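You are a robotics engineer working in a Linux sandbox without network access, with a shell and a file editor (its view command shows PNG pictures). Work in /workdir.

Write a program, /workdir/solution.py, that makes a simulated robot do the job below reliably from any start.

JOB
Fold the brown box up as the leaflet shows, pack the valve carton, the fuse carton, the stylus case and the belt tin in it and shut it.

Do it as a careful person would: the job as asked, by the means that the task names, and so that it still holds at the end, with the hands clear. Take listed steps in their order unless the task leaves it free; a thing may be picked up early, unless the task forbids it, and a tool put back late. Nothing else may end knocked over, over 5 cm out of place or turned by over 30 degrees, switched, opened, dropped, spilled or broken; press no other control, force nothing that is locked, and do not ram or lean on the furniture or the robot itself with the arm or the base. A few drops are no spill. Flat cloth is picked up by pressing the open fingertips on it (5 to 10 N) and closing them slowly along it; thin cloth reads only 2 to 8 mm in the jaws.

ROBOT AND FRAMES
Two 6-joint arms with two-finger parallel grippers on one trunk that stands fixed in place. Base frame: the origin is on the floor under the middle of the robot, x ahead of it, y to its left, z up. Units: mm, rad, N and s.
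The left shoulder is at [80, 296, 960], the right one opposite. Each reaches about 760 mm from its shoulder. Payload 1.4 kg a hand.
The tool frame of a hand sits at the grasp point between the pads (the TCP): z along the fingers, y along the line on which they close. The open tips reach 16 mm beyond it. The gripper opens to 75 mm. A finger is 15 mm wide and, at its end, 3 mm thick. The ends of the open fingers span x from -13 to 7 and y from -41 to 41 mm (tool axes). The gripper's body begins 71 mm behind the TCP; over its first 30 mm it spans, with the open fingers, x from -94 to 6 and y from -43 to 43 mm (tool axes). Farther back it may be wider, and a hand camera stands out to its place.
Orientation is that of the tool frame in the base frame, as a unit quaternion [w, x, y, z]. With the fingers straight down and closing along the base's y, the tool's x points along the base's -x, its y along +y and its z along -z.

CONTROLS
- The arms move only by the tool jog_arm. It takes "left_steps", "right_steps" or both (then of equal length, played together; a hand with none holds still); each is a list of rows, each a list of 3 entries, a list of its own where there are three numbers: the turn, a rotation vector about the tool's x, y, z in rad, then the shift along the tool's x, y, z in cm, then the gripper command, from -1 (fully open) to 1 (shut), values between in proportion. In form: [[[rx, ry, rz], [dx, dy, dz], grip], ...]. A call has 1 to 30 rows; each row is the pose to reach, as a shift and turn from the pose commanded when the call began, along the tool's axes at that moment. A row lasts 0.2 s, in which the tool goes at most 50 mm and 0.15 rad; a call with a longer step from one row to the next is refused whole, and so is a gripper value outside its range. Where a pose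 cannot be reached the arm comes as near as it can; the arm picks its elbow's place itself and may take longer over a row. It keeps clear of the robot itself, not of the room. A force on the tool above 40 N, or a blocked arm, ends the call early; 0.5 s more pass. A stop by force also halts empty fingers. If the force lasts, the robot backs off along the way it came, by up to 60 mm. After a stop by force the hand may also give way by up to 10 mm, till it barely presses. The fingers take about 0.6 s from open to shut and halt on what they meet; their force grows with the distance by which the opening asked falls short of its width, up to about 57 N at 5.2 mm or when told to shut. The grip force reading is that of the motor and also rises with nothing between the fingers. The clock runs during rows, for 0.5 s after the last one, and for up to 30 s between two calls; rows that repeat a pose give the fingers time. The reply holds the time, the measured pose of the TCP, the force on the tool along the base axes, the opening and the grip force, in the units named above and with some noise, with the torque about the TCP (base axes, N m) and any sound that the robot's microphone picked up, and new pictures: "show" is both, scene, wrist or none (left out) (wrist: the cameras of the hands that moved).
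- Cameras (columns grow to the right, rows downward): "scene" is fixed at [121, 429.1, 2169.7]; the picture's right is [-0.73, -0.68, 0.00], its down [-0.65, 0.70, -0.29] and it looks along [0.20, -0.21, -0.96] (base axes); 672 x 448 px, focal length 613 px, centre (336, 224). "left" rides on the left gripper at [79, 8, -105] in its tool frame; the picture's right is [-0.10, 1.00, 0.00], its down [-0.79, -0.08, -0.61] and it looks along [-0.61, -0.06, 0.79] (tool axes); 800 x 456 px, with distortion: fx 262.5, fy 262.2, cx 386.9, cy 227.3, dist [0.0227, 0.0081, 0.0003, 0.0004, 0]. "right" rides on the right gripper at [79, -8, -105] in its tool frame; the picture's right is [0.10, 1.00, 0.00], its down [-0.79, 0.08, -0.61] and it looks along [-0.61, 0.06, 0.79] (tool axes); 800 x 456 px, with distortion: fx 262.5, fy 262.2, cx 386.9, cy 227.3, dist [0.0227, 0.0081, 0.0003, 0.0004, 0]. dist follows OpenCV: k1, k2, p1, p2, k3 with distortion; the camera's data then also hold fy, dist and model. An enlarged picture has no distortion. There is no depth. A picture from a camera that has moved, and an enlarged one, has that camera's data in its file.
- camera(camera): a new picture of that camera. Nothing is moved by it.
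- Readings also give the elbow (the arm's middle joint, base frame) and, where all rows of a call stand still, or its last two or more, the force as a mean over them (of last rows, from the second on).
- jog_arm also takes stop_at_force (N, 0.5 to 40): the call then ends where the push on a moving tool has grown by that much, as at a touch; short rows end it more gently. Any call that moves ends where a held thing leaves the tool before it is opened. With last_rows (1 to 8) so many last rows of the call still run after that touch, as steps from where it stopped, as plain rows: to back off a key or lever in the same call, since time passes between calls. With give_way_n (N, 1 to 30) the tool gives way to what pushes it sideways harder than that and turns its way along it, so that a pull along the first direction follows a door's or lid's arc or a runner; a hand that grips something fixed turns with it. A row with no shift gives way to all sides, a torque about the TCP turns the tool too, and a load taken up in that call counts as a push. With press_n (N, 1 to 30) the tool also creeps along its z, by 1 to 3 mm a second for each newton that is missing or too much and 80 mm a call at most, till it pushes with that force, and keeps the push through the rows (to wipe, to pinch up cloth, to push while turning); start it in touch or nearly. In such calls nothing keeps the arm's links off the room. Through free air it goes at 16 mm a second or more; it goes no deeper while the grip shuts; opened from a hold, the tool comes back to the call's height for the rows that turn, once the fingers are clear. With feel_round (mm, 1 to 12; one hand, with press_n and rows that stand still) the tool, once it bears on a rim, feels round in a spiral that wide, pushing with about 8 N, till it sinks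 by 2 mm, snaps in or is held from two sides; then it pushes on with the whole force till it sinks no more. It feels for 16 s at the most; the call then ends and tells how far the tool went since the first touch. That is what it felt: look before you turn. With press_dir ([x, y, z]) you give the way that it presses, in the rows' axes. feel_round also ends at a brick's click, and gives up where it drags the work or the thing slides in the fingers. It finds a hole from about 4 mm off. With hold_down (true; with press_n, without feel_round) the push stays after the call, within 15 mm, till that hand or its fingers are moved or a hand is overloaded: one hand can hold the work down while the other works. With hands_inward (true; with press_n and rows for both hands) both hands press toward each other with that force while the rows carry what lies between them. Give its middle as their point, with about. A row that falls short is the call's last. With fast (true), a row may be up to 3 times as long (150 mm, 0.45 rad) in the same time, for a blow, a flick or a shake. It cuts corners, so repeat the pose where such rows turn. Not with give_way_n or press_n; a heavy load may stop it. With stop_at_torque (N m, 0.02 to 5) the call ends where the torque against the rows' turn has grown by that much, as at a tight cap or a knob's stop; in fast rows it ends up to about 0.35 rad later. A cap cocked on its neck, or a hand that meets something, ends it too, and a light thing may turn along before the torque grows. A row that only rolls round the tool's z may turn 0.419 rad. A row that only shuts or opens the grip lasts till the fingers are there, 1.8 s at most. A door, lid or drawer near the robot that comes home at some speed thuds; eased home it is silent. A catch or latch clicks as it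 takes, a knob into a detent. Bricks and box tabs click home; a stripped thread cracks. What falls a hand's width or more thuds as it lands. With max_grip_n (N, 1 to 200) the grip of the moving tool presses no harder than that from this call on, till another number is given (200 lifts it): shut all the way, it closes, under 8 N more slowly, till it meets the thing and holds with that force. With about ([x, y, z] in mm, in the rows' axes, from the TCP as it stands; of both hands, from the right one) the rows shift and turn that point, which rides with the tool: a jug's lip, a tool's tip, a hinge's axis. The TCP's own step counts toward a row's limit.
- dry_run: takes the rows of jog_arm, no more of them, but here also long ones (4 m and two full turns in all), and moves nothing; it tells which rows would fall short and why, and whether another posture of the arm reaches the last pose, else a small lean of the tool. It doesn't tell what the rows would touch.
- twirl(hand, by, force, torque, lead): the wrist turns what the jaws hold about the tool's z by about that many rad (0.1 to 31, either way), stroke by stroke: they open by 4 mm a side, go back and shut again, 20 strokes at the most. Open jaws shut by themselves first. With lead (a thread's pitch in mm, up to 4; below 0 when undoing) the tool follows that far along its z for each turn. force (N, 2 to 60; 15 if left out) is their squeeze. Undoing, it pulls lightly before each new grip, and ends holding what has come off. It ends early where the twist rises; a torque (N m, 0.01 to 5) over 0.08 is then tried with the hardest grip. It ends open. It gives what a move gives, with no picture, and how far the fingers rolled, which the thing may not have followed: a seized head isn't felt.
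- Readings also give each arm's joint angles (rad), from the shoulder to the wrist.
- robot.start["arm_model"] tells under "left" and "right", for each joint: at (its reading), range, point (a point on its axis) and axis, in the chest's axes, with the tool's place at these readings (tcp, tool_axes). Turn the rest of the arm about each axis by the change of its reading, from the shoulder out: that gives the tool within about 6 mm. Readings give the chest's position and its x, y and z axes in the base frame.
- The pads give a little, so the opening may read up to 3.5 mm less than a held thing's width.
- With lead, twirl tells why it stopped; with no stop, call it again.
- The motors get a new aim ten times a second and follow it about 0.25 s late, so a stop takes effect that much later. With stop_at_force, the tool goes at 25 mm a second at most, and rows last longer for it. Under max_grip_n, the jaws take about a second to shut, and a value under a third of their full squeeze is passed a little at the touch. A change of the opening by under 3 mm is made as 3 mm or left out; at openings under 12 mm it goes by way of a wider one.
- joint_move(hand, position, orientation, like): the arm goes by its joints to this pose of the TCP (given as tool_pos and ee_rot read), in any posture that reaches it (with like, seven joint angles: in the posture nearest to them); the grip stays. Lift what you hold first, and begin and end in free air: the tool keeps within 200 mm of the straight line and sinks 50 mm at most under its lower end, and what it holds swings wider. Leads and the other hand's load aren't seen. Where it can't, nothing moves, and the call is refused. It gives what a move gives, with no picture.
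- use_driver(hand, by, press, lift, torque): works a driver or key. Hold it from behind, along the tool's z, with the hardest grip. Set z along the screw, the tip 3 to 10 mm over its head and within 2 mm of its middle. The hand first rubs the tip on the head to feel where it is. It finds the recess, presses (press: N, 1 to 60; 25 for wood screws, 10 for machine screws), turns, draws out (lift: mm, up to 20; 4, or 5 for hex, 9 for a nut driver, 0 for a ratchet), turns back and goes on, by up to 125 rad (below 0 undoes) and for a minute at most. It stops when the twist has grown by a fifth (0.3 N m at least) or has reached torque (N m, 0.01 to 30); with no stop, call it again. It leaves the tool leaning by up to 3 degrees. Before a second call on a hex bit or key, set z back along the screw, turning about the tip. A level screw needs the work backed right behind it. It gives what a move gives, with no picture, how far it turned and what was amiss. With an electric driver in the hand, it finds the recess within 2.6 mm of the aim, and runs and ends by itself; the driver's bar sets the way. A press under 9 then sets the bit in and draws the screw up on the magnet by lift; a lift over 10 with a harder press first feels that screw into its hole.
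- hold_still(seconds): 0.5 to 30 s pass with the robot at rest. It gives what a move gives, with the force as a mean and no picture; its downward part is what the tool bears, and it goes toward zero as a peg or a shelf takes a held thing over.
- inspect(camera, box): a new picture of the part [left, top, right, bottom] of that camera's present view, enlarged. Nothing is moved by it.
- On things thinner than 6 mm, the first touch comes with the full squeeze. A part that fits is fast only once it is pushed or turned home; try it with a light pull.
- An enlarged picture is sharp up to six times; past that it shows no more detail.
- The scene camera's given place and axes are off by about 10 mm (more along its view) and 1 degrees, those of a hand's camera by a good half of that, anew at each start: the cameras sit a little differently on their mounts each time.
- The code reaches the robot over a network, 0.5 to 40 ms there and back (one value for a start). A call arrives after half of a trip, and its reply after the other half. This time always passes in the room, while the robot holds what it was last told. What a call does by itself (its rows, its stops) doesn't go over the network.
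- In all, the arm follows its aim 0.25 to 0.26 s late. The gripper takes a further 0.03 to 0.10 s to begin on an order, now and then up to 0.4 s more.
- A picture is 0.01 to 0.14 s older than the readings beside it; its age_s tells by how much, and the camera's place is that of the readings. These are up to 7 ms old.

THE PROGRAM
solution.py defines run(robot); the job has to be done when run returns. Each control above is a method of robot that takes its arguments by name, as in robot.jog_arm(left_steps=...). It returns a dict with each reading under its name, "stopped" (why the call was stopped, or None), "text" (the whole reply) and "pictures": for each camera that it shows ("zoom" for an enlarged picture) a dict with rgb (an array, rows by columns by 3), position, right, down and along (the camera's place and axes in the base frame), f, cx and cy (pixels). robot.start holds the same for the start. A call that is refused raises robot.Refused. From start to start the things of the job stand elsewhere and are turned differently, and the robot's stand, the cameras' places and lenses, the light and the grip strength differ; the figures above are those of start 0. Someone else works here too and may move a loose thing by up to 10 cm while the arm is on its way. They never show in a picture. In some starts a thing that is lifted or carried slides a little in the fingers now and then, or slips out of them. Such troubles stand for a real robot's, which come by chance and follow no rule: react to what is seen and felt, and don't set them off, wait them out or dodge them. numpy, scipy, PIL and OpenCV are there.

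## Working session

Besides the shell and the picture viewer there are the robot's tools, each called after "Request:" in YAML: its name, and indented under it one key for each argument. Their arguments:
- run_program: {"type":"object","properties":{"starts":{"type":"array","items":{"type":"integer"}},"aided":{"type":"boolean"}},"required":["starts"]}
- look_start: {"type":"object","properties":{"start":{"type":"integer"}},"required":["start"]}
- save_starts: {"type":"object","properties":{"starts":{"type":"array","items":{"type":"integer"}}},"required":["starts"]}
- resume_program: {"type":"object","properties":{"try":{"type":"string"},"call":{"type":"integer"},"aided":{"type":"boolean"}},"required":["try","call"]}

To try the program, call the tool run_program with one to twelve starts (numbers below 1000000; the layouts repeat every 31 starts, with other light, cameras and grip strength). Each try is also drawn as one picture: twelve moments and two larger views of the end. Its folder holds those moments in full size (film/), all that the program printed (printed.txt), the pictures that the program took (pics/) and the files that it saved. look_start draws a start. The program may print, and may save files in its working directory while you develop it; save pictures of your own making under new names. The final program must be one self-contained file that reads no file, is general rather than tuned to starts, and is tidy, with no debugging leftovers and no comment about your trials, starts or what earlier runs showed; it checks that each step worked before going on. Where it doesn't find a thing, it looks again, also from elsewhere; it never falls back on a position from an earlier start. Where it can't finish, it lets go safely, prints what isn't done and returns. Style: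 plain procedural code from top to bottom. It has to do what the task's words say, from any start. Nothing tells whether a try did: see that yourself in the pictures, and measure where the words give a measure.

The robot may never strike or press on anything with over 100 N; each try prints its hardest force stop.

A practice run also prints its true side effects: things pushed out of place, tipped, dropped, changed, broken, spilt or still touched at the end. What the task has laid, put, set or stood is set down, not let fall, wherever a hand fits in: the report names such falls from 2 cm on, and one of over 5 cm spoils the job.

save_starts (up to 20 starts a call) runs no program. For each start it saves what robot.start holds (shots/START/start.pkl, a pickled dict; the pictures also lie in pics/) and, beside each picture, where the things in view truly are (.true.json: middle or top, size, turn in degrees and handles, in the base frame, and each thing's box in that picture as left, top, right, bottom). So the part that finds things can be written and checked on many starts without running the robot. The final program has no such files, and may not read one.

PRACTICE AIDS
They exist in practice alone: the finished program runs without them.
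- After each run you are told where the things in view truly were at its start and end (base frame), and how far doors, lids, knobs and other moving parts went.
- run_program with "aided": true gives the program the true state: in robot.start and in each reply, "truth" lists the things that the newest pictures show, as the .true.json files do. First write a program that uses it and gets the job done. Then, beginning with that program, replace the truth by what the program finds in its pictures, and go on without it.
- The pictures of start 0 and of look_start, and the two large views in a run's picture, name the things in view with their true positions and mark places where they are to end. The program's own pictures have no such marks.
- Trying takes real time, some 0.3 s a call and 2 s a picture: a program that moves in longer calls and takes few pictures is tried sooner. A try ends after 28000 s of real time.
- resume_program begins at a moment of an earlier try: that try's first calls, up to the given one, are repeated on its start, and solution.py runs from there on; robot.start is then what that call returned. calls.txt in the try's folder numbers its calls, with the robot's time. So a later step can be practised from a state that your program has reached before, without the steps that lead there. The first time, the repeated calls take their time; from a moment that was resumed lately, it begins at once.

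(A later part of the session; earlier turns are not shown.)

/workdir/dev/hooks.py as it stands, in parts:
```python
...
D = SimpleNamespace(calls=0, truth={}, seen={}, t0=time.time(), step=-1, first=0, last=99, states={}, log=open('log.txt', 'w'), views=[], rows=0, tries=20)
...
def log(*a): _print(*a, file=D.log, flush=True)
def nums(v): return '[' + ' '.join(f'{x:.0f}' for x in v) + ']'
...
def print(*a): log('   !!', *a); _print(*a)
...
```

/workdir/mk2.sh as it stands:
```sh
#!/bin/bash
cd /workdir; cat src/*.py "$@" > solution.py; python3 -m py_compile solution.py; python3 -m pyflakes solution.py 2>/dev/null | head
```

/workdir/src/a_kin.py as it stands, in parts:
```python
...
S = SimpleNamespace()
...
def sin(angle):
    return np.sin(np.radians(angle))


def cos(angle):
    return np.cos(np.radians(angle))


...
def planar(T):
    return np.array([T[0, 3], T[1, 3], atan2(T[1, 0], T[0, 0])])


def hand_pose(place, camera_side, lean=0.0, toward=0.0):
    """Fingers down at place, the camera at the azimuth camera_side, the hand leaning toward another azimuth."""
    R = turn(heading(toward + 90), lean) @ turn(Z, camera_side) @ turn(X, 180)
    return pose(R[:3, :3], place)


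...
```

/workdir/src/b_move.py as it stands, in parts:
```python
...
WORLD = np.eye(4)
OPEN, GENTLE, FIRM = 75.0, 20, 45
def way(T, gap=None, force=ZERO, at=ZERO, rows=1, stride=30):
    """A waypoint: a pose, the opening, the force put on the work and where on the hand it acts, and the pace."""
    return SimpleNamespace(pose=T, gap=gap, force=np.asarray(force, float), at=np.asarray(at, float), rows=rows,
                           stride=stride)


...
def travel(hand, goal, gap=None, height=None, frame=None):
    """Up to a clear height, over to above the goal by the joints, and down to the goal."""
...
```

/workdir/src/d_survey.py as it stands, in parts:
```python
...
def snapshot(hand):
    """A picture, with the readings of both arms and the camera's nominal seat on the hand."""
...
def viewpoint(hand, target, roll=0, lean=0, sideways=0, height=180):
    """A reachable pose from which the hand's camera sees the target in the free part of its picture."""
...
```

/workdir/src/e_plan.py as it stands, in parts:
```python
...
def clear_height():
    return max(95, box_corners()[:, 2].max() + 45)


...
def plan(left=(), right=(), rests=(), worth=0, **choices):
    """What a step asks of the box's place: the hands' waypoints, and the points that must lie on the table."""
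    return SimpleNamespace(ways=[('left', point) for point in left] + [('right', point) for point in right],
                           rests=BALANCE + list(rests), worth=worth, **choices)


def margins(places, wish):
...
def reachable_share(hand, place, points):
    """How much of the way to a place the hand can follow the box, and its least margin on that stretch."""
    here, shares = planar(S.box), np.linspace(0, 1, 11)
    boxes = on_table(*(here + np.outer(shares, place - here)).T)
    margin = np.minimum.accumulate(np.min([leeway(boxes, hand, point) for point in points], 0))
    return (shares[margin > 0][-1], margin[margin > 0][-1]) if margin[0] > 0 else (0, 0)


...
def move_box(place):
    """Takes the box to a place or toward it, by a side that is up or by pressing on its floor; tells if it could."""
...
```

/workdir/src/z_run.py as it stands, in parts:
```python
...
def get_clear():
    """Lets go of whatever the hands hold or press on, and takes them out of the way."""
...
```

```bash
cd /workdir && cat src/f_fold.py
```

```text
# ---------------------------------------------------------------- sides, wings and the lid's flap

# For each flap: a point on its crease, its length, the angle to fold it to, how often, and the least rest wanted.
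FLAPS = {'left side': ((-96.5, 0), 48, 138, 3, 71), 'right side': ((96.5, 0), 48, 138, 3, 71),
         'left lid wing': ((-92.2, 193), 41, 128, 1, 55), 'right lid wing': ((92.2, 193), 41, 128, 1, 55),
         'lid flap': ((-10, 246), 39.6, 110, 1, 44)}
RAISED, SQUARE = 22, 88


def flap(name, side):
    """A flap as the left hand works on it, with its camera to one side or the other along the crease."""
    crease, length, top, times, rest = FLAPS[name]
    out = PANELS[name].out
    return SimpleNamespace(name=name, crease=np.r_[crease, 0], length=length, top=top, times=times, rest=rest, out=out,
                           outward=heading(out), camera_side=out + 90 * side, side=side)


def on_base(f, depth):
    """A point of the panel that carries the flap, that far from the crease."""
    return (f.crease - depth * f.outward)[:2]


def near_flap(f):
    return 0.5 * f.crease[:2] + [0, 0.25 * f.crease[1]]


def look_at_flap(name, low, high):
    """Looks at a flap from beyond its crease, because from within two of its angles give the same outline."""
    f = flap(name, 1)
    facing = planar(S.box)[2] + f.out - outward('left', moved(S.box, f.crease)) - 180
    rolls = sorted((0, 50, -50, 98, -98), key=lambda roll: 0.002 * abs(roll) - cos(roll - facing))
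    look(0.95 * f.crease[:2], {name: (low, high)}, postures=[(roll, -15) for roll in rolls[:2]])


def pinned(f, depth, lean, gap, press=0, push=0, height=2.8, asked=None, share=1.0, **pace):
    """The inner fingertip on the base, depth from the crease, and the hand leaning over the base."""
    middle = f.crease + f.outward * (gap / 2 * cos(lean) - depth) + Z * (height + gap / 2 * sin(lean))
    return way(hand_pose(middle, f.camera_side, lean, f.out + 180), gap if asked is None else asked,
               -press * Z - push * f.outward, [0, -f.side * gap / 2 * share, 0], **pace)


def pinned_to(f, depth, out, height, press, **options):
    """As pinned, with the outer fingertip that far out from the crease and that high."""
    return pinned(f, depth, atan2(height - 2.8, out + depth), min(OPEN, np.hypot(out + depth, height - 2.8)), press, **options)


def land(f, depth, lean, press, share):
    move('left', [pinned(f, depth, lean, OPEN, height=8, stride=12), pinned(f, depth, lean, OPEN, height=6, rows=2),
                  pinned(f, depth, lean, OPEN, 0, height=2, rows=2), pinned(f, depth, lean, OPEN, 3, 0, 2, share=share, rows=2),
                  pinned(f, depth, lean, OPEN, press, share=share, rows=4)])


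def gap_at_edge(f, depth, angle, lean):
    """The opening at a lean, when the flap's edge, met at angle, stays on the same spot of the outer finger."""
    spot = (depth + f.length * cos(angle)) * sin(2.5) + f.length * sin(angle) * cos(2.5)
    now = lean + np.degrees(np.arcsin(min(1, (spot + depth * sin(lean)) / f.length)))
    return depth * cos(lean) + f.length * cos(now - lean), now


def pry(f, depth, angle, tilt, press):
    """With the base pinned, the outer finger catches the flap's edge and the hand tilts; gives the likely rest.

    A finger that sticks on the table short of the edge is eased and drawn in harder.
    """
    def pinching(lean, press, **options):
        return pinned(f, depth, lean, gap_at_edge(f, depth, angle, lean)[0], press, 3, asked=0, **options)

    gap = gap_at_edge(f, depth, angle, -2.5)[0]
    move('left', [pinching(-2.5, press, share=0.5, rows=rows) for rows in (1, 4)], grip=12)
    if opening('left') > gap + 0.5:
        move('left', [pinned(f, depth, -2.5, OPEN, 11, share=0.4, rows=2)]
             + [pinned(f, depth, -2.5, gap - 5, force, 3, share=0.5, rows=rows) for force, rows in ((11, 2), (11, 5), (press, 3))], grip=35)
    gap, now = gap_at_edge(f, depth, angle, tilt)
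    move('left', [pinching(4, press, rows=6)] + [pinching(lean, press) for lean, in ramp(5, (4, tilt))]
         + [pinching(tilt + 1, press - 3, rows=2), pinned(f, depth, tilt, gap, 9, rows=2), pinned(f, depth, tilt - 8, OPEN, 7, rows=3),
            pinned(f, depth, -2.5, OPEN, 6, share=0.5, rows=4)], grip=12)
    return 0.57 * (now - 9)


def by_faces(f, angle, radius):
    """The flap, standing at angle, between the fingers, whose tips are radius from the crease."""
    tips = f.crease + HALF_CARD * Z + radius * (Z * sin(angle) + f.outward * cos(angle))
    return hand_pose(tips, f.camera_side, angle - 90, f.out + 180)


def scoop(f, angle, lean):
    """The waypoints that take the outer finger under the raised edge and shut the jaws, and the radius of the grip."""
    depth = min(18, (f.length * sin(angle) - 1.5) / cos(lean))
    up, across = f.outward * sin(lean) + Z * cos(lean), Z * sin(lean) - f.outward * cos(lean)

    def at(now, gap, off=ZERO):
        edge = f.crease + f.length * (f.outward * cos(now) + Z * sin(now))
        return hand_pose(edge - depth * up + across * gap / 2 + off, f.camera_side, lean, f.out)

    def needed(now):
        return (depth * cos(now + lean) + 2.8) / sin(now + lean)

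    path = [way(at(angle, 60, 14 * f.outward + 35 * Z), 60), way(at(angle, 60, 14 * f.outward + 8 * Z), 60, stride=12),
            way(at(angle, 60, 10 * f.outward), 60, rows=2), way(at(angle, needed(angle) + 8), needed(angle) + 8, rows=6)]
    path += [way(at(now, needed(now)), needed(now) - 3 if needed(now) > 11 else 0) for now in np.linspace(angle, 90 - lean, 7)]
    return path + [way(by_faces(f, 90 - lean, f.length - depth), 0)], f.length - depth


def raise_flap(name):
    """Pries a flat flap up until it stays high enough for a finger to get under it."""
    if S.angles[name] >= RAISED:
        return True
    depth = min(27, OPEN - FLAPS[name][1] - 7)
    wishes = [plan([pinned(f, depth, -2.5, OPEN), pinned(f, depth, 34, 45), pinned(f, depth, -2.5, OPEN, height=30)]
                   + scoop(f, 24, 15)[0][1::5], rests=[on_base(f, depth - 8), on_base(f, 60)], flap=f)
              for f in (flap(name, 1), flap(name, -1))]
    f = arrange(wishes, near_flap(wishes[0].flap)).flap
    park('right')
    travel('left', pinned(f, depth, -2.5, OPEN, height=30).pose, OPEN)
    angle = max(0, S.angles[name])
    for tilt in (18, 32) if angle < 8 else (35,):
        land(f, depth, -2.5, 19, 0.4)
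        angle = pry(f, depth, angle, tilt, 19)
    move('left', [pinned(f, depth, -2.5, OPEN, height=4, rows=3), pinned(f, depth, -2.5, OPEN, height=45)])
    S.angles[name] = min(angle, RAISED - 4)
    look_at_flap(name, 0, 80)
    return S.angles[name] >= RAISED


def fold_flap(name):
    """Takes a raised flap by its faces and bends it well past upright, so that it stays up."""
    if S.angles[name] >= FLAPS[name][4]:
        return True
    if not raise_flap(name):
        return False
    angle = S.angles[name]
    wishes = [plan(scoop(f, angle, min(lean, 88 - angle))[0][::2], rests=[on_base(f, 50)], worth=worth, flap=f, lean=min(lean, 88 - angle))
              for lean, worth in ((20, 0), (14, -8)) for f in (flap(name, 1), flap(name, -1))]
    chosen = arrange(wishes, near_flap(wishes[0].flap))
    f, (path, radius) = chosen.flap, scoop(chosen.flap, S.angles[name], chosen.lean)
    park('right')
    travel('left', path[0].pose, 60)
    S.angles[name] = min(angle, RAISED - 4)
    move('left', path[1:])
    clamp('left', 1, 5, name)
    loose = 82 if f.times > 1 else 72
    move('left', [way(by_faces(f, loose, radius), rows=2)])
    S.angles[name] = loose
    arrange([plan([way(by_faces(f, now, reach), 30) for now, reach in ((f.top, radius), (110, radius), (loose, radius + 35))],
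                  rests=[on_base(f, 110)])], held=way(by_faces(f, loose, radius), 0))
    for _ in range(f.times):
        move('left', [way(by_faces(f, now, radius)) for now in [*np.arange(loose + 3, f.top, 6.5), f.top, f.top]])
        move('left', [way(by_faces(f, now, radius)) for now in [*np.arange(f.top, loose, -6.5), loose]])
    leave_hold('left', 30, 35)
    S.angles[name] = f.rest + 6
    look_at_flap(name, 15, 100)
    return S.angles[name] >= f.rest


def flattening(f, angle, depth=46, press=19):
    """The waypoints along which the outer finger lays a wing flat on the lid, and those that let it up again."""
    down = []
    for now, lean in [(angle, 6)] + ramp(8, (angle, 120), (6, 31)):
        gap = depth * cos(lean) + f.length * cos(now - lean) if now - lean < 90 else depth * sin(now) / sin(now - lean)
        down.append(pinned(f, depth, lean, min(gap, OPEN), press, 4))
    down += [pinned_to(f, depth, 25 * cos(now) + 1.4 * sin(now), 1.4 + 25 * sin(now) - 1.4 * cos(now), press, push=4) for now in (130, 140, 150)]
    down += [pinned_to(f, depth + 3, -26, 9, press, share=0), pinned_to(f, depth + 10, -27, 6, press, share=-0.5),
             pinned_to(f, depth + 10, -27, 4, press + 2, share=-1, rows=3)]
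    up = [pinned_to(f, depth + 5, -26, 9, press, share=0)]
    up += [pinned_to(f, depth, out, height, 0.8 * press) for out, height in ((-22, 13), (-14, 21), (-4, 24), (8, 22))]
    return down, up + [pinned(f, depth, 8, 72, 0.6 * press, rows=3)]


def flatten_wing(name):
    """Creases a wing flat onto the lid; it then stands square by itself and goes into the box with the lid."""
    if S.angles[name] >= SQUARE:
        return True
    if not fold_flap(name):
        return False
    wishes = [plan([pinned(f, 46, 6, OPEN, height=48)] + flattening(f, 65)[0][::4], rests=[on_base(f, 5), on_base(f, 70)], flap=f)
              for f in (flap(name, 1), flap(name, -1))]
    f = arrange(wishes, near_flap(wishes[0].flap)).flap
    angle = S.angles[name]
    first = min(46, 63 - f.length * cos(angle))
    park('right')
    travel('left', pinned(f, first, 6, OPEN, height=48).pose, OPEN)
    move('left', [pinned(f, first, 6, OPEN, height=9, stride=12), pinned(f, 46, 6, OPEN, height=8, rows=3)])
    for _ in range(3 if angle < 80 else 2):
        land(f, 46, 6, 19, 1)
        for path in flattening(f, angle):
            move('left', path)
        angle = max(angle, 85)
    move('left', [pinned(f, 46, 8, 72, rows=2), pinned(f, 46, 8, 72, height=55, stride=15)])
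    S.angles[name] = 92
    look_at_flap(name, 50, 115)
    return S.angles[name] >= SQUARE


# ---------------------------------------------------------------- the ears

EARS = {'left front ear': (-1, -1), 'right front ear': (1, -1), 'right back ear': (1, 1), 'left back ear': (-1, 1)}
EAR_TOP, EAR_REST = 140, 68


def ear_grip(name, angle):
    """An ear, turned inward by angle, between the fingers, which come down along its side."""
    x_sign, y_sign = EARS[name]
    up, inward = np.array([x_sign * cos(84), 0, sin(84)]), np.array([-x_sign * sin(84), 0, cos(84)])
    along = y_sign * Y * cos(angle) + inward * sin(angle)
    tips = np.array([96.5 * x_sign, 65.8 * y_sign, HALF_CARD]) + 23 * up + (32 if x_sign < 0 else 42) * along
    return pose(np.c_[x_sign * along, np.cross(-up, x_sign * along), -up], tips)


def fold_ear(name):
    first = float(np.clip(S.angles[name], 0, 80))
    take_hold('left', ear_grip(name, first), 36, 1, 5, name)
    for start in (first, 80, 80):
        move('left', [way(ear_grip(name, angle)) for angle in [*np.arange(start + 6, EAR_TOP, 6), EAR_TOP, EAR_TOP]])
        move('left', [way(ear_grip(name, angle)) for angle in np.arange(EAR_TOP, 79, -6)])
    leave_hold('left', 30)
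    S.angles[name] = 77


def fold_ears():
    """The right hand holds the blank down by its front end while the left one turns each ear inward."""
    open_ears = [name for name in EARS if S.angles[name] < EAR_REST]
    if not open_ears:
        return True
    paths = [way(backed_out(ear_grip(name, angle), back), 36) for name in open_ears for angle, back in ((0, 42), (0, 0), (70, 0), (EAR_TOP, 0))]
    holds = [(hand_pose([0, -158, 3.5], 180, lean, -80), worth) for lean, worth in ((45, 0), (38, -10))]
    T = arrange([plan(paths, [way(T, 0), way(raised(T, 30), 0)], [(0, -158)], worth, hold=T) for T, worth in holds]).hold
    travel('left', eased('left', S.box @ hand_pose([-60, 70, 110], 180)), frame=WORLD)
    travel('right', raised(T, 30), 0)
    move('right', [way(raised(T, 8), stride=15), way(T, rows=3), way(T, force=-3 * Z, rows=2), way(T, force=-15 * Z, rows=3)])
    for name in open_ears:
        fold_ear(name)
    move('right', [way(T, rows=3), way(raised(T, 70))])
    look(doubtful={name: (0, 100) for name in open_ears})
    return all(S.angles[name] >= EAR_REST for name in EARS)


# ---------------------------------------------------------------- the front wall

def along_strip(angle):
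    return np.array([0, -cos(angle), sin(angle)])


def off_strip(angle):
    return np.array([0, sin(angle), cos(angle)])


def straddle(middle, lean, slant):
    """The jaws along the box's y and the camera to the left; the hand leans backward by lean, and to the left by slant."""
    return slanted(hand_pose(middle, 180, lean, 90), slant)


def fingertip(tip, finger, lean, gap, slant, force=ZERO, **pace):
    """A waypoint for one fingertip of the right hand: finger is 1 for the rear one and -1 for the front one."""
    T = straddle(np.asarray(tip, float), lean, slant)
    return way(shift(-finger * gap / 2 * T[:3, 1]) @ T, gap, force, [0, finger * gap / 2, 0], **pace)


def holding_side(angle=89, press=0, rows=1):
    """The left hand on the left side, leaning back out of the right hand's way."""
    return way(side_grip('left side', angle, 30, 90, 26), None, [0, -press / 6, -press], rows=rows)


def under_front_wall(angle, slant, force=0):
    tip = [5, -69, HALF_CARD] + 35 * along_strip(angle) - HALF_CARD * off_strip(angle)
    return fingertip(tip, -1, -46, OPEN, slant, force * off_strip(angle))


def raise_front_wall():
    """The left hand lifts the blank's front end, and a finger of the right hand goes under it and pushes it upright."""
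    if S.angles['front wall'] >= 25:
        return True

    def entry(slant):
        return [fingertip([5, y, z], -1, -50, OPEN, slant, stride=9) for y, z in ((-192, 45), (-190, 18), (-172, 16), (-125, 6), (-103, 6))]

    tilted = turn(X, -5, 285 * Y) @ holding_side(68).pose
    slant = arrange([plan([holding_side(), way(backed_out(holding_side(78).pose, 42), 36), way(tilted)],
                          entry(slant) + [under_front_wall(90, slant)], [(-70, 0), (0, -69), (0, 170)], worth, slant=slant)
                     for slant, worth in ((10, 0), (20, -8))], (0, -20)).slant
    take_hold('left', holding_side(S.angles['left side'] + 2).pose, 36, 1, 5, 'left side')
    path = entry(slant)
    travel('right', path[0].pose, OPEN)
    play([way(tilted, rows=5), way(tilted, rows=2)], [way(path[1].pose, at=path[1].at, rows=5)])
    move('right', path[2:])
    play([holding_side(rows=5), holding_side(press=18, rows=4)], [way(path[-1].pose, force=5 * Z, at=path[-1].at, rows=7)])
    follow('right', [(under_front_wall(angle, slant), off_strip(angle)) for angle in (40, 55, 65, 75, 85, 92, 98)], 5, 14)
    move('right', [under_front_wall(angle, slant, force) for angle, force in ramp(5, (90, 45), (7, 0))]
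         + [fingertip([5, y, z], -1, -48, OPEN, slant, stride=12) for y, z in ((-125, 17), (-185, 28), (-215, 60))])
    move('left', [holding_side(80, rows=4)])
    leave_hold('left', 30)
    S.angles['front wall'] = 38
    look(focus=(0, -30), doubtful={'front wall': (0, 70)})
    return S.angles['front wall'] >= 25


def on_inner_wall(front, top, inner, reach):
    """The point of the inner wall's outer face that lies reach from its crease."""
    total = front + top + inner
    return ([5, -69, HALF_CARD] + 48 * along_strip(front) + 7 * along_strip(front + top) + reach * along_strip(total)
            - HALF_CARD * off_strip(total))


def taking_down(slant):
    """The steps in which the rear finger takes the inner wall down, with the front finger close before the wall."""
    return [(fingertip([5, -34, height], 1, -5, 37, slant), -Z) for height in (24, 18, 12, 6, 3)]


def rolling_flat(slant):
    """The way in, and the stages in which the rear finger stands the strip up and bends it over the ears.

    A stage is its steps, its first push and its hardest one.
    """
    def step(tip, lean, gap, push):
        return fingertip(tip, 1, lean, gap, slant), off_strip(push)

    first = S.angles['front wall'] - 5
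    touch = on_inner_wall(first, S.angles['wall top'], S.angles['inner wall'], 14)
    entry = [fingertip(touch + off, 1, -50, 10, slant, stride=10) for off in ([0, -56, 25], [0, -48, -2], [0, -2, -2])]
    up = [step(on_inner_wall(front, bend, bend, 14), lean, gap, front + 2 * bend)
          for front, bend, lean, gap in ramp(6, (first, 90), (0, 5), (-50, -40), (10, 50))]
    over = [step(on_inner_wall(90, top, 8, 14), lean, 50, 96 + 0.8 * top) for top, lean in ramp(9, (5, 104), (-40, -15))]
    across = [step(on_inner_wall(90, 90, inner, reach), -15, 50, push) for inner, reach, push in ((5, 21, 145), (10, 28, 150), (25, 28, 190))]
    across += [step(on_inner_wall(90, 95, 35, 28), lean, gap, 200) for lean, gap in ramp(2, (-15, -5), (50, 37))]
    return entry, [(up, 1, 8), (over, 6, 22), (across + taking_down(slant), 6, 16)]


def rolling_curled(slant):
    """The same for a strip that has been rolled and has sprung open: the front finger holds it up."""
    def step(front, back, height):
        lean, gap = atan2(front - height, back + 70.4), np.hypot(front - height, back + 70.4)
        return fingertip([5, back, height], 1, lean, gap, slant, 5 * Y), -Z

    first = S.angles['front wall']
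    touch = under_front_wall(first, slant)
    entry = [way(shift(off) @ touch.pose, OPEN, stride=10) for off in ([0, -48, 20], [0, -45, -2], [0, -5, -2])]
    up = [(under_front_wall(angle, slant), off_strip(angle)) for angle, in ramp(6, (first, 90))]
    over = [step(*place) for place in ((36, -28, 74), (36, -37, 58), (33, -37, 49), (30, -36, 40), (25, -35, 31))]
    return entry, [(up, 1, 8), (over + taking_down(slant), 0, 16)]


def squeezing(gap, height, lean, slant):
    """The jaws round the rolled wall, with the front finger on its face."""
    return straddle([5, gap / 2 - 70.4, height], lean, slant)


def look_at_front_wall():
    sprung = {**dict.fromkeys(LOCKED, 80), 'front wall': 50, 'wall top': 50, 'inner wall': 55}
    ranges = {'front wall': (0, 70)}
    look(focus=(0, -20), guesses=[(LOCKED, {}), (sprung, ranges), ({**sprung, 'wall top': 15, 'inner wall': 10}, ranges)])


def front_wall_is_rolled():
    return S.angles['inner wall'] == LOCKED['inner wall']


def roll_front_wall():
    """Rolls the front wall's strip over the ears and squeezes the inner wall against them."""
    if front_wall_is_rolled():
        return True
    if not raise_front_wall():
        return False
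    rolling = rolling_curled if S.angles['wall top'] + S.angles['inner wall'] > 60 else rolling_flat

    def waypoints(slant):
        entry, stages = rolling(slant)
        return (entry + [point for steps, _, _ in stages for point, _ in steps[::-4]]
                + [way(squeezing(10, 60, -3, slant), 25), way(squeezing(10, 5, 2.5, slant), 25)])

    slant = arrange([plan([holding_side(), way(backed_out(holding_side(78).pose, 42), 36)], waypoints(slant), [(-70, 0), (0, -69)],
                          worth, slant=slant) for slant, worth in ((10, 0), (20, -6), (28, -14))], (0, -20)).slant
    take_hold('left', holding_side(S.angles['left side'] + 2).pose, 36, 1, 5, 'left side')
    move('left', [holding_side(rows=3), holding_side(press=18, rows=4)])
    entry, stages = rolling(slant)
    travel('right', entry[0].pose, entry[0].gap)
    move('right', entry[1:])
    for stage in stages:
        follow('right', *stage)
    S.heard = ''
    move('right', [way(squeezing(gap, 4, -3, slant), 0) for gap in (37, 30, 20, 10, 10)]
         + [way(squeezing(10, 5, 2.5, slant), force=-4 * Z, rows=rows) for rows in (4, 2)])
    move('right', [way(squeezing(10, 5, 2, slant), gap, rows=rows) for gap, rows in ((13, 7), (25, 2))]
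         + [way(squeezing(10, 8, -3, slant), rows=3), way(squeezing(10, 80, -3, slant), stride=15)])
    move('left', [holding_side(rows=2), holding_side(88, rows=2)])
    leave_hold('left', 30)
    look_at_front_wall()
    return front_wall_is_rolled()


def on_wall_top(x, press=0, lean=-56, over=2, **pace):
    """The right hand's shut fingers, leaning far forward, on the front wall's top with their tips over its inner edge."""
    return fingertip([x, over - 60.5, 52 - over * cos(lean) / sin(-lean)], 1, lean, 0, 0, [0, press / 7, -press], **pace)


def press_wall_top(places):
    """Presses the front wall's top at each place, given as its x and how far the tips reach over the edge."""
    lean = arrange([plan(right=[way(raised(on_wall_top(x, 0, lean, over).pose, up), 0) for x, over in places for up in (0, 25)],
                         rests=[(x, -69) for x, _ in places], worth=worth, lean=lean) for lean, worth in ((-56, 0), (-45, -5))]).lean
    park('left')
    travel('right', raised(on_wall_top(places[0][0], 0, lean).pose, 22), 0, 100)
    for x, over in places:
        T = on_wall_top(x, 0, lean, over).pose
        move('right', [way(raised(T, 14), stride=15), way(T, rows=3)] + [on_wall_top(x, 23, lean, over, rows=rows) for rows in (8, 3)])
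        move('right', [way(T, rows=4), way(raised(T, 24), rows=2)])


def lock_tabs():
    """Presses the front wall's top down until both tabs have clicked into the floor."""
    if not roll_front_wall():
        return False
    for places in ([(5, 3)], [(5, 9)], [(-45, 5), (45, 5)]):
        if S.heard.count('click') < 2:
            press_wall_top(places)
    if S.heard.count('click') < 2:
        look_at_front_wall()
        if front_wall_is_rolled():
            work_front_wall()
    return S.heard.count('click') >= 2


# ---------------------------------------------------------------- the back wall

def tipped(angle, slant, press=0, **pace):
    """The left hand on the front wall, when the tray is tipped back by angle and pressed down at its back crease."""
    T = turn(X, -angle, PANELS['back wall'].crease) @ straddle([0, -65.5, 26], 0, slant)
    return way(T, 0, -press * Z, moved(inverse(T), 112 * Y), **pace)


def work_front_wall(tip=0):
    """Takes the front wall, tips the tray back by tip and down again, and leans the wall inward, which seats its tabs."""
    slant = arrange([plan([tipped(angle, slant) for angle in (tip, 0, tip / 2)] + [way(backed_out(tipped(0, slant).pose, 42), 40)],
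                          rests=[(-60, 69), (60, 69), (-60, 135), (60, 135)], worth=worth, slant=slant)
                     for slant, worth in ((20, 0), (8, -4), (30, -4))]).slant
    park('right')
    upright = tipped(0, slant).pose
    take_hold('left', upright, 40, 6, 12, 'front wall')
    try:
        move('left', [tipped(angle, slant, min(12, angle)) for angle in [*range(0, tip, 4), tip, tip]])
    except Setback as setback:
        print(f'While tipping the tray: {setback}')
        tip = int(np.degrees(np.linalg.norm(spin_of(upright[:3, :3].T @ aim('left')[:3, :3]))))
    move('left', [tipped(angle, slant, max(0, angle / 4 - 10)) for angle in [*range(tip, 0, -6), 0]] + [way(upright, force=-4 * Z, rows=4)])
    move('left', [way(turn(X, -lean, [0, -65.5, 30]) @ upright, force=-16 * Z, rows=rows) for lean, rows in ((0, 5), (8, 5), (16, 5), (16, 2))])
    move('left', [way(aim('left'), 24, rows=6)])
    leave_hold('left', 30)


def raise_back_wall():
    """Tips the tray onto its back wall and down again, which creases the back wall so that it stays up."""
    if S.angles['back wall'] < 22:
        work_front_wall(84)
        S.angles.update({'back wall': 33, 'lid': 17})
        look(doubtful={'back wall': (0, 60), 'lid': (0, 40)})
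    press_wall_top([(5, 2), (5, 9)])
    return S.angles['back wall'] >= 22
```

```bash
cd /workdir && cat src/e_plan.py
```

```text
# ---------------------------------------------------------------- keeping track of the box, and placing it for a step

PLACES = np.mgrid[250:581:12, -20:421:12, -80:61:7].reshape(3, -1).T.astype(float)
BALANCE = [(-22, 25), (22, 25), (-22, 85), (22, 85)]
AMPLE = 26.0
LOCKED = {'front wall': 89.5, 'wall top': 80, 'inner wall': 99, 'left side': 88.6, 'right side': 88.6, 'left front ear': 89.6,
          'right front ear': 89.6}


def box_corners():
    frames = panel_frames(S.angles)
    return np.vstack([moved(frame, np.c_[panel.outline, np.full(len(panel.outline), HALF_CARD)])
                      for frame, panel in zip(frames, PANELS.values())])


def clear_height():
    return max(95, box_corners()[:, 2].max() + 45)


def match_box(view, given, doubtful, reach, swing, step):
    """The fit of the box to a view, after a search for its pose and for the angles of the doubtful panels."""
    box, angles = search_pose(view, S.box, given, reach, swing, step), dict(given)
    slack = {name: 10 if name in doubtful else 4 for name in angles
             if name in doubtful or (angles[name] > 3 and angles[name] != LOCKED.get(name))}
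    box = fit_box(view, box, angles, {}, [10, 10, 3, 0.5, 0.5, 3], (8, 5)).box
    for name, (low, high) in doubtful.items():
        angles[name] = search_angle(view, box, angles, name, low, high)
    fit = fit_box(view, box, angles, slack, [10, 10, 3, 0.5, 0.5, 3], (7, 5, 4, 3, 3))
    fit.angles = {name: fit.angles[name] if fit.doubt.get(name, 9) < 3 else given[name] for name in given}
    fit.unsure = {name: span for name, span in doubtful.items() if fit.doubt[name] >= 3}
    return fit


def see_box(view, guesses):
    """The best fit of the box to a view, whose pose and angles are then taken on; None if none is good."""
    fits = []
    for search, enough in (((16, 4, 4), 0.68), ((130, 40, 8), 0.52)):
        fits += [match_box(view, {**S.angles, **angles}, ranges, *search) for angles, ranges in guesses]
        fit = max(fits, key=lambda fit: fit.match * fit.support ** 0.15)
        if fit.match > enough and fit.support > (20 if fit.match > 0.75 else 35) and fit.place_doubt < 1.8:
            S.box, S.angles = on_table(*planar(fit.box)), fit.angles
            return fit
    return None


def look_from(postures, focus, guesses):
    """Looks at the box from one posture after another until no angle is left in doubt; tells if it was made out."""
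    placed = False
    for roll, extra in postures:
        T = viewpoint('left', moved(S.box, [*focus, 0]), roll, height=max(160, clear_height() + 10) + extra)
        if T is None:
            continue
        travel('left', T, OPEN, frame=WORLD)
        fit = see_box(view_of(snapshot('left')), guesses)
        if fit:
            guesses, placed = [({}, fit.unsure)], True
            if not fit.unsure:
                break
    return placed


def look(focus=(0, 20), doubtful=None, guesses=None, postures=()):
    """Finds the box's pose and its panels' angles anew with the left hand's camera: where it was, or else anywhere.

    doubtful gives a range for each angle that may have changed much. guesses, where the box may be in one of several
    states, gives for each its angles and its doubtful ones. The postures named are tried before the usual ones.
    """
    guesses, last = guesses or [({}, doubtful or {})], S.box
    park('right')
    if look_from(postures, focus, guesses) or look_from([(0, 0), (65, 20), (-65, 20), (0, 90), (40, 100)], focus, guesses):
        return
    for y, twist in ((y, twist) for twist in (0, 45, -45) for y in (220, 400, 40)):
        S.box = on_table(410, y, planar(last)[2] + twist)
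        if look_from([(twist, 100)], focus, guesses):
            look_from([(0, 0)], focus, guesses)
            return
    S.box = last
    raise Setback('the box was not made out')


def room_round(T, gap, held=None):
    """How far a hand at T, in the box frame, keeps from the edges of all panels but a held one and what that carries."""
    frames = panel_frames(S.angles)[EDGES.panel]
    points = moved(inverse(T), np.einsum('nij,nj->ni', frames[:, :3, :3], EDGES.point) + frames[:, :3, 3])
    points = points[~CARRIES[NAMES.index(held)][EDGES.panel]] if held else points
    one, other, *body = hand_parts(gap)
    hulls = [ConvexHull(part).equations for part in [np.vstack([one, other]), *body]]
    return min((points @ planes[:, :3].T + planes[:, 3]).max(1).min() for planes in hulls)


def off_fixtures(points):
    """How far points keep from the leaflet and from the robot's stand and shoulders."""
    x, y, height = np.moveaxis(points - TABLE * Z, -1, 0)
    return np.min([lookup(S.from_leaflet, map_cell(points)) - 12, np.maximum(x - 172, height - 140),
                   np.hypot(x - 60, abs(y) - 300) - 95], 0).min(-1)


def clearance(points):
    """How far points keep from those, and from the board and the things on it."""
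    board, height = lookup(S.from_board, map_cell(points)), points[..., 2] - TABLE
    off_board = np.minimum(np.maximum(board - 3, 3 * (height - 13)), np.maximum(board + 22, 3 * (height - 32)))
    return np.minimum(off_board.min(-1), off_fixtures(points))


def placed_at(boxes, points):
    return np.asarray(points, float) @ np.swapaxes(boxes[:, :3, :3], 1, 2) + boxes[:, None, :3, 3]


def footing(boxes, rests):
    """How far within the table's edges these points of the box are."""
    points = placed_at(boxes, [(x, y, 0) for x, y in rests])
    return np.minimum(points[..., 0] - S.near_edge, S.left_edge - points[..., 1]).min(-1) - 6


def leeway(boxes, hand, point):
    """The margin that a waypoint has at each of these poses of the box, of reach and of clearance, in mm."""
    T = boxes @ point.pose
    corners = np.vstack(hand_parts(point.gap or 0)[:3] + [CAMERA])
    return np.minimum(200 * (joints_for(hand, T)[1] - 0.02), clearance(placed_at(T, corners)))


def plan(left=(), right=(), rests=(), worth=0, **choices):
    """What a step asks of the box's place: the hands' waypoints, and the points that must lie on the table."""
    return SimpleNamespace(ways=[('left', point) for point in left] + [('right', point) for point in right],
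                           rests=BALANCE + list(rests), worth=worth, **choices)


def margins(places, wish):
    boxes = on_table(*places.T)
    margin = np.minimum(footing(boxes, wish.rests), AMPLE)
    alive = np.flatnonzero(margin > -15)
    margin[alive] = np.minimum(margin[alive], clearance(placed_at(boxes[alive], box_corners())) + 4)
    for hand, point in wish.ways:
        alive = alive[margin[alive] > -15]
        margin[alive] = np.minimum(margin[alive], leeway(boxes[alive], hand, point))
    return margin


def best_place(wishes, turnable):
    """The wish and the place for the box that leave the widest margin for the shortest way."""
    here = planar(S.box)
    far, twist = np.hypot(*(PLACES - here)[:, :2].T), abs(PLACES[:, 2] - here[2])
    keep = turnable | (twist < 3.6 + 0.08 * far)
    places, cost = PLACES[keep], (far / 30 + twist / 10 + abs(PLACES[:, 2] + 10) / 8)[keep]
    corners = box_corners()
    tightest = min(3, clearance(placed_at(S.box[None], corners))[0] - 1)
    best = (-np.inf, None, None, None)
    for wish in wishes:
        if wish.worth + AMPLE > best[0]:
            margin = margins(places, wish)
            score = np.where(margin > -15, margin - cost + wish.worth, -np.inf)
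            for index in np.argsort(-score)[:200]:
                on_the_way = on_table(*(here + np.outer([0.2, 0.4, 0.6, 0.8], places[index] - here)).T)
                if score[index] > best[0] and clearance(placed_at(on_the_way, corners)).min() > tightest:
                    best = (score[index], wish, places[index], margin[index])
    return best[1:]


def stations_to(place, share, stride):
    """The box's poses on that share of the way to a place."""
    here = planar(S.box)
    goal = here + share * (place - here)
    count = 1 + int(max(np.hypot(*(goal - here)[:2]) / stride, abs(goal - here)[2] / (stride / 4.5)))
    return on_table(*np.linspace(here, goal, count + 1).T)


def slide_to(place, T, share):
    """With the left hand holding the box at T, takes the box that share of the way to a place."""
    stations = stations_to(place, share, 18)
    move('left', [way(box @ T) for box in [*stations, stations[-1]]], frame=WORLD)
    S.box = stations[-1]


def drag_to(place, T, share):
    """With the left hand's fingertips pressed on the flat box at T, drags it that share of the way to a place."""
    stations = inverse(S.box) @ stations_to(place, share, 30)
    travel('left', backed_out(T, 42), OPEN)
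    move('left', [way(raised(T, 6), stride=10), way(T, rows=2), way(T, force=-8 * Z, rows=4)])
    follow('left', [(way(box @ T, force=-8 * Z), unit(stations[-1][:3, 3])) for box in stations[1:]], 4, 10)
    move('left', [way(stations[-1] @ T, rows=4), way(raised(stations[-1] @ T, 30))])
    S.box = S.box @ stations[-1]


def reachable_share(hand, place, points):
    """How much of the way to a place the hand can follow the box, and its least margin on that stretch."""
    here, shares = planar(S.box), np.linspace(0, 1, 11)
    boxes = on_table(*(here + np.outer(shares, place - here)).T)
    margin = np.minimum.accumulate(np.min([leeway(boxes, hand, point) for point in points], 0))
    return (shares[margin > 0][-1], margin[margin > 0][-1]) if margin[0] > 0 else (0, 0)


def side_grip(name, angle, y=0, camera_side=90, slant=0):
    """A side between the fingers, when it stands at this angle."""
    side = PANELS[name]
    return turn(side.axis, angle - 90, side.crease) @ slanted(hand_pose([side.crease[0], y, 23], camera_side), slant)


def take_hold(hand, T, gap, least, most, what):
    travel(hand, backed_out(T, 42), gap)
    move(hand, [way(T, stride=12), way(T)])
    clamp(hand, least, most, what)


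def leave_hold(hand, gap, length=45):
    let_go(hand, gap)
    move(hand, [way(backed_out(aim(hand), length), stride=15)])


def move_box(place):
    """Takes the box to a place or toward it, by a side that is up or by pressing on its floor; tells if it could."""
    park('right')
    uncovered = S.angles['back wall'] + S.angles['lid'] < 125
    sides = [name for name in ('left side', 'right side') if S.angles[name] > 55 and uncovered]
    grips = [(side_grip(name, S.angles[name], y, side, slant), 32, name) for slant in (0, 20, -15) for name in sides
             for side, y in ((90, -15), (270, 0))]
    if not S.packed:
        grips += [(hand_pose([0, 10, 2.8], 180, lean, 180) @ turn(Z, roll), OPEN, None) for lean in (0, 15, 30) for roll in (0, 90)]
    best = (0, -np.inf)
    for rank, (T, gap, side) in enumerate(grips):
        if min(room_round(backed_out(T, back), gap, side) for back in (0, 42)) > 4:
            share, margin = reachable_share('left', place, [way(T, gap), way(backed_out(T, 45), gap)])
            best = max(best, (share * (1 if side else 0.6), min(margin, AMPLE) - rank, share, T, side), key=lambda option: option[:2])
    if best[0] == 0:
        return False
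    share, T, side = best[2:]
    if side:
        take_hold('left', T, 32, 1, 5, side)
        slide_to(place, T, share)
        leave_hold('left', 30)
    else:
        drag_to(place, T, share)
    return True


def arrange(wishes, focus=(0, 20), held=None):
    """Gets the box to a place where one of the wishes can be met, and gives that wish; held is a waypoint that holds it."""
    enough = 14
    for _ in range(4):
        here = [margins(planar(S.box)[None], wish)[0] for wish in wishes]
        chosen = max(range(len(wishes)), key=lambda k: here[k] + wishes[k].worth * (here[k] > 4) - 99 * (here[k] <= 4))
        if here[chosen] + wishes[chosen].worth >= enough:
            return wishes[chosen]
        wish, place, margin = best_place(wishes, held is not None or S.angles['left side'] > 55)
        if wish is None or margin + wish.worth < here[chosen] + wishes[chosen].worth + 5:
            break
        if here[chosen] > 0 and (abs(place - planar(S.box)) < [8, 8, 3]).all():
            break
        enough = min(8, margin / 2) + wish.worth
        if held:
            slide_to(place, held.pose, reachable_share('left', place, [held])[0])
        elif move_box(place):
            look(focus=focus)
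        else:
            break
    if here[chosen] < -6:
        raise Setback('there is no room for the next step')
    return wishes[chosen]
```

```bash
cd /workdir && cat src/b_move.py
```

```text
# ---------------------------------------------------------------- moving

WORLD = np.eye(4)
OPEN, GENTLE, FIRM = 75.0, 20, 45


def way(T, gap=None, force=ZERO, at=ZERO, rows=1, stride=30):
    """A waypoint: a pose, the opening, the force put on the work and where on the hand it acts, and the pace."""
    return SimpleNamespace(pose=T, gap=gap, force=np.asarray(force, float), at=np.asarray(at, float), rows=rows,
                           stride=stride)


def ask(control, **arguments):
    try:
        reply = getattr(S.robot, control)(**arguments)
    except S.robot.Refused as refusal:
        raise Setback(f'{control} was refused: {refusal}')
    if 'left_tool_pos' in reply:
        S.reading = reply
    S.heard += str(reply.get('heard', ''))
    return reply


def read_pose(hand):
    rotation = Rotation.from_quat(np.roll(S.reading[hand + '_ee_rot'], -1)).as_matrix()
    return pose(rotation, S.reading[hand + '_tool_pos']) @ TCP_TO_TIPS


def read_joints(hand):
    return solve_arm(hand, read_pose(hand))[0]


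def true_pose(hand):
    return tips_at(hand, read_joints(hand))


def opening(hand):
    return S.reading[hand + '_finger_gap']


def squeeze(hand):
    return S.reading[hand + '_gripper_force']


def aim(hand):
    """The pose last aimed at, in the box frame."""
    return inverse(S.box) @ S.aim[hand].pose


def take_over(hand, gap):
    """After a stop, the arm holds the pose that it has got to."""
    S.command[hand], S.joints[hand] = read_pose(hand), read_joints(hand)
    S.aim[hand], S.lag[hand] = way(true_pose(hand), gap), np.zeros(6)


def command_for(hand, T, force, at):
    """The pose to command so that the soft arm, with its offsets and its friction, is at T and pushes with force."""
    q, room = joints_for(hand, T)
    if room < -0.02:
        raise Setback(f'the {hand} arm does not reach {np.round(T[:3, 3])}')
    S.lag[hand] = np.clip(S.lag[hand] + (q - S.joints[hand]) * FRICTION_LAG / FRICTION_LAG[0], -FRICTION_LAG, FRICTION_LAG)
    S.joints[hand] = q
    bend = jacobian(hand, q, at) @ force / STIFFNESS
    bend *= min(1, 92 / (1e-6 + np.linalg.norm(bend @ jacobian(hand, q, ZERO))))
    return as_read(hand, np.clip(q + S.lag[hand] + bend, LOWEST + 0.003, HIGHEST - 0.003))


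def rows_for(hand, waypoints, frame):
    rows = []
    for point in waypoints:
        start = S.aim[hand]
        end = way(frame @ point.pose, start.gap if point.gap is None else point.gap, frame[:3, :3] @ point.force, point.at)
        count = max(point.rows, steps_needed(start.pose, end.pose, point.stride))
        for share in np.arange(1, count + 1) / count:
            target = command_for(hand, between(start.pose, end.pose, share), start.force + share * (end.force - start.force),
                                 start.at + share * (end.at - start.at))
            rows.append((target, start.gap + share * (end.gap - start.gap)))
        S.aim[hand] = end
    return rows


def send(rows, grip):
    """Sends as many of the rows (a pose and a gap for each hand) as fit in a call; tells how many were carried out."""
    steps, served = {hand: [] for hand in rows[0]}, []
    origin = {hand: TCP_TO_TIPS @ inverse(S.command[hand]) for hand in steps}
    for index, row in enumerate(rows):
        parts = max(steps_needed(S.command[hand], T, 44, 0.14) for hand, (T, _) in row.items())
        if len(served) + parts > 30:
            break
        for hand, (T, gap) in row.items():
            for part in range(1, parts + 1):
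                change = origin[hand] @ between(S.command[hand], T, part / parts) @ inverse(TCP_TO_TIPS)
                steps[hand].append([spin_of(change[:3, :3]).tolist(), (change[:3, 3] / 10).tolist(),
                                    float(np.clip(1 - 2 * gap / OPEN, -1, 1))])
            S.command[hand] = T
        served += [index] * parts
    reply = ask('jog_arm', max_grip_n=grip if S.carrying is None else GENTLE, **{hand + '_steps': own for hand, own in steps.items()})
    trouble = reply['stopped'] or ' '.join(str(text) for key, text in reply.items() if 'out of reach' in key)
    if not trouble:
        return served[-1] + 1
    for hand in HANDS if reply['stopped'] else steps:
        S.command[hand] = read_pose(hand)
        S.adrift.add(hand)
    row = re.search(r'row (\d+)', trouble)
    if 'left the tool' in trouble and S.carrying is None:
        return served[min(int(row[1]), len(served)) - 1 if row else -1]
    for hand in S.adrift:
        take_over(hand, S.aim[hand].gap)
    raise Setback(f'a move ended early: {trouble}')


def play(left=None, right=None, frame=None, grip=200):
    """Takes one hand or both through waypoints, in the box frame unless another is named; a row stopped twice is passed."""
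    frame = S.box if frame is None else frame
    before = dict(S.aim)
    try:
        own = {hand: rows_for(hand, points, frame) for hand, points in zip(HANDS, (left, right)) if points}
    except Setback:
        S.aim = before
        raise
    rows = [{hand: own[hand][min(index, len(own[hand]) - 1)] for hand in own} for index in range(max(map(len, own.values())))]
    stalled = False
    while rows:
        done = send(rows, grip)
        rows, stalled = rows[max(done, stalled):], not done


def move(hand, waypoints, **options):
    play(**{hand: waypoints}, **options)


def outward(hand, place):
    """The azimuth from the shoulder to a place."""
    return atan2(place[1] - SHOULDER[hand][1], place[0] - SHOULDER[hand][0])


def eased(hand, T):
    """The pose T, leaning toward the shoulder or away from it as little as the arm needs; or the nearest in reach."""
    axis = heading(outward(hand, T[:3, 3]) + 90)
    for lean in (0, -5, 5, -10, 10, -15, 15, -20, 20, -30, 30, -40, -50):
        leaning = turn(axis, lean, T[:3, 3]) @ T
        if joints_for(hand, leaning)[1] > 0.06:
            return leaning
    bent = np.maximum(LOWEST + 0.04, [-9, -9, FOREARM_BEND + 0.3, -9, -9, -9])
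    return tips_at(hand, np.clip(joints_for(hand, T)[0], bent, HIGHEST - 0.04))


def at_height(hand, T, height):
    return eased(hand, raised(T, max(0, TABLE + height - T[2, 3])))


def travel(hand, goal, gap=None, height=None, frame=None):
    """Up to a clear height, over to above the goal by the joints, and down to the goal."""
    goal, height = (S.box if frame is None else frame) @ goal, height or clear_height()
    first, last = at_height(hand, S.aim[hand].pose, height), at_height(hand, goal, height)
    q_first, q_last = joints_for(hand, first)[0], joints_for(hand, last)[0]
    count = int(abs(q_last - q_first).max() / 0.3) + 1
    over = [tips_at(hand, q_first + (q_last - q_first) * k / count) for k in range(1, count + 1)]
    path = [way(first)] + [way(at_height(hand, T, height - 5), gap, stride=40) for T in over] + [way(goal), way(goal)]
    move(hand, path, frame=WORLD)


def rest_pose(hand):
    return hand_pose([250, 420 * SIDE[hand], TABLE + 220], 180)


def anchor(hand, T):
    """Goes to T in free air by an absolute move, after which the pose commanded is known exactly."""
    q = joints_for(hand, T)[0]
    target = as_read(hand, q)
    tcp = target @ inverse(TCP_TO_TIPS)
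    ask('joint_move', hand=hand, position=tcp[:3, 3].tolist(), like=np.insert(q, 2, 0).tolist(),
        orientation=np.roll(Rotation.from_matrix(tcp[:3, :3]).as_quat(), 1).tolist())
    S.command[hand], S.joints[hand], S.aim[hand] = target, q, way(T, S.aim[hand].gap)
    S.lag[hand] = np.zeros(6)
    S.adrift.discard(hand)


def park(hand):
    if np.linalg.norm(S.aim[hand].pose[:3, 3] - rest_pose(hand)[:3, 3]) > 20:
        travel(hand, rest_pose(hand), OPEN, max(130, clear_height()), WORLD)
    if hand in S.adrift:
        anchor(hand, rest_pose(hand))


def set_jaws(hand, gap, rows=3, **options):
    move(hand, [way(aim(hand), gap), way(aim(hand), rows=rows)], **options)


def clamp(hand, least, most, what):
    """Shuts the jaws, by force if they halt softly, and makes sure that they hold something between least and most thick."""
    if np.linalg.norm((true_pose(hand) - S.aim[hand].pose)[:3, 3]) > 14:
        raise Setback(f'the {hand} hand met something on its way to the {what}')
    set_jaws(hand, 0)
    if squeeze(hand) < 14:
        set_jaws(hand, 0, 6, grip=FIRM)
    if not least <= opening(hand) <= most:
        raise Setback(f'the {hand} hand did not get hold of the {what}')


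def let_go(hand, gap):
    set_jaws(hand, gap, 2)
    if opening(hand) < gap - 5:
        set_jaws(hand, gap + 5, 6)
    if opening(hand) < gap - 5:
        raise Setback(f'the {hand} hand did not open')


def follow(hand, steps, force, most):
    """Takes a hand through (waypoint, direction) steps, pushing harder that way until its fingertip keeps up."""
    for point, direction in steps:
        for _ in range(4):
            move(hand, [way(point.pose, point.gap, point.force + force * direction, point.at, rows=2)])
            push = S.box[:3, :3] @ direction
            behind = (moved(S.aim[hand].pose, point.at) - moved(true_pose(hand), point.at)) @ push
            levers = jacobian(hand, S.joints[hand], point.at) @ push
            force = float(np.clip(force + 0.7 * behind / (levers @ (levers / STIFFNESS)), 0, most))
            if behind < 5 or force >= most:
                break
    return force


def backed_out(T, length):
    return T @ shift([0, 0, -length])
```

```bash
cd /workdir && cat > dev/x_shove.py <<'E'
# dev: the robot itself shifts the box and then forgets having done so
_arrange2 = arrange
D.shoves = None
def arrange(wishes, focus=(0, 20), held=None):
    c = _arrange2(wishes, focus, held)
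    if D.shoves is None:
        D.rng = np.random.default_rng(int(abs(S.errors['left'][0]) * 1e6))
        k = int(D.rng.integers(3))
        D.shoves = {1} | {[2, 3, 4][k], [5, 6, 7][int(D.rng.integers(3))], [9, 10, 8][k], [11, 13, 15][int(D.rng.integers(3))]}
        log('   SHOVES', sorted(D.shoves))
    if held is None and D.step in D.shoves:
        D.shoves.discard(D.step)
        old, here = S.box, planar(S.box)
        for _ in range(300):
            far, az = D.rng.uniform(35, 100), D.rng.uniform(0, 360)
            place = here + [far * cos(az), far * sin(az), D.rng.uniform(-12, 12)]
            way_ = here + np.outer([0.25, 0.5, 0.75, 1], place - here)
            if margins(way_, plan()).min() > 0 and reachable_share('left', place, [way(hand_pose([0, 10, 2.8], 180), OPEN)])[0] > 0.95: break
        else: return c
        log('   SHOVE by', nums(place - here))
        try: move_box(place)
        except Setback as e: log('   shove failed', e); get_clear()
        travel('left', viewpoint('left', S.box[:3, 3], 0, height=max(160, clear_height() + 10)), OPEN, frame=WORLD); snapshot('left')
        S.box = old
        log('   SHOVED')
    return c
E
./mk2.sh dev/hooks.py dev/x_shove.py; python3 - <<'E'
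import random
random.seed(5)
used={151963,593691,876319,830443,791365,79585,274607,135257,518767,788507}
out=[]
for lay in (2,5,9,14,17,22,26,29):
    s=random.randrange(1000,32000)*31+lay
    out.append(s)
print(out)
E
```

```text
[663743, 290475, 784495, 395202, 838753, 732366, 988368, 885823]
```

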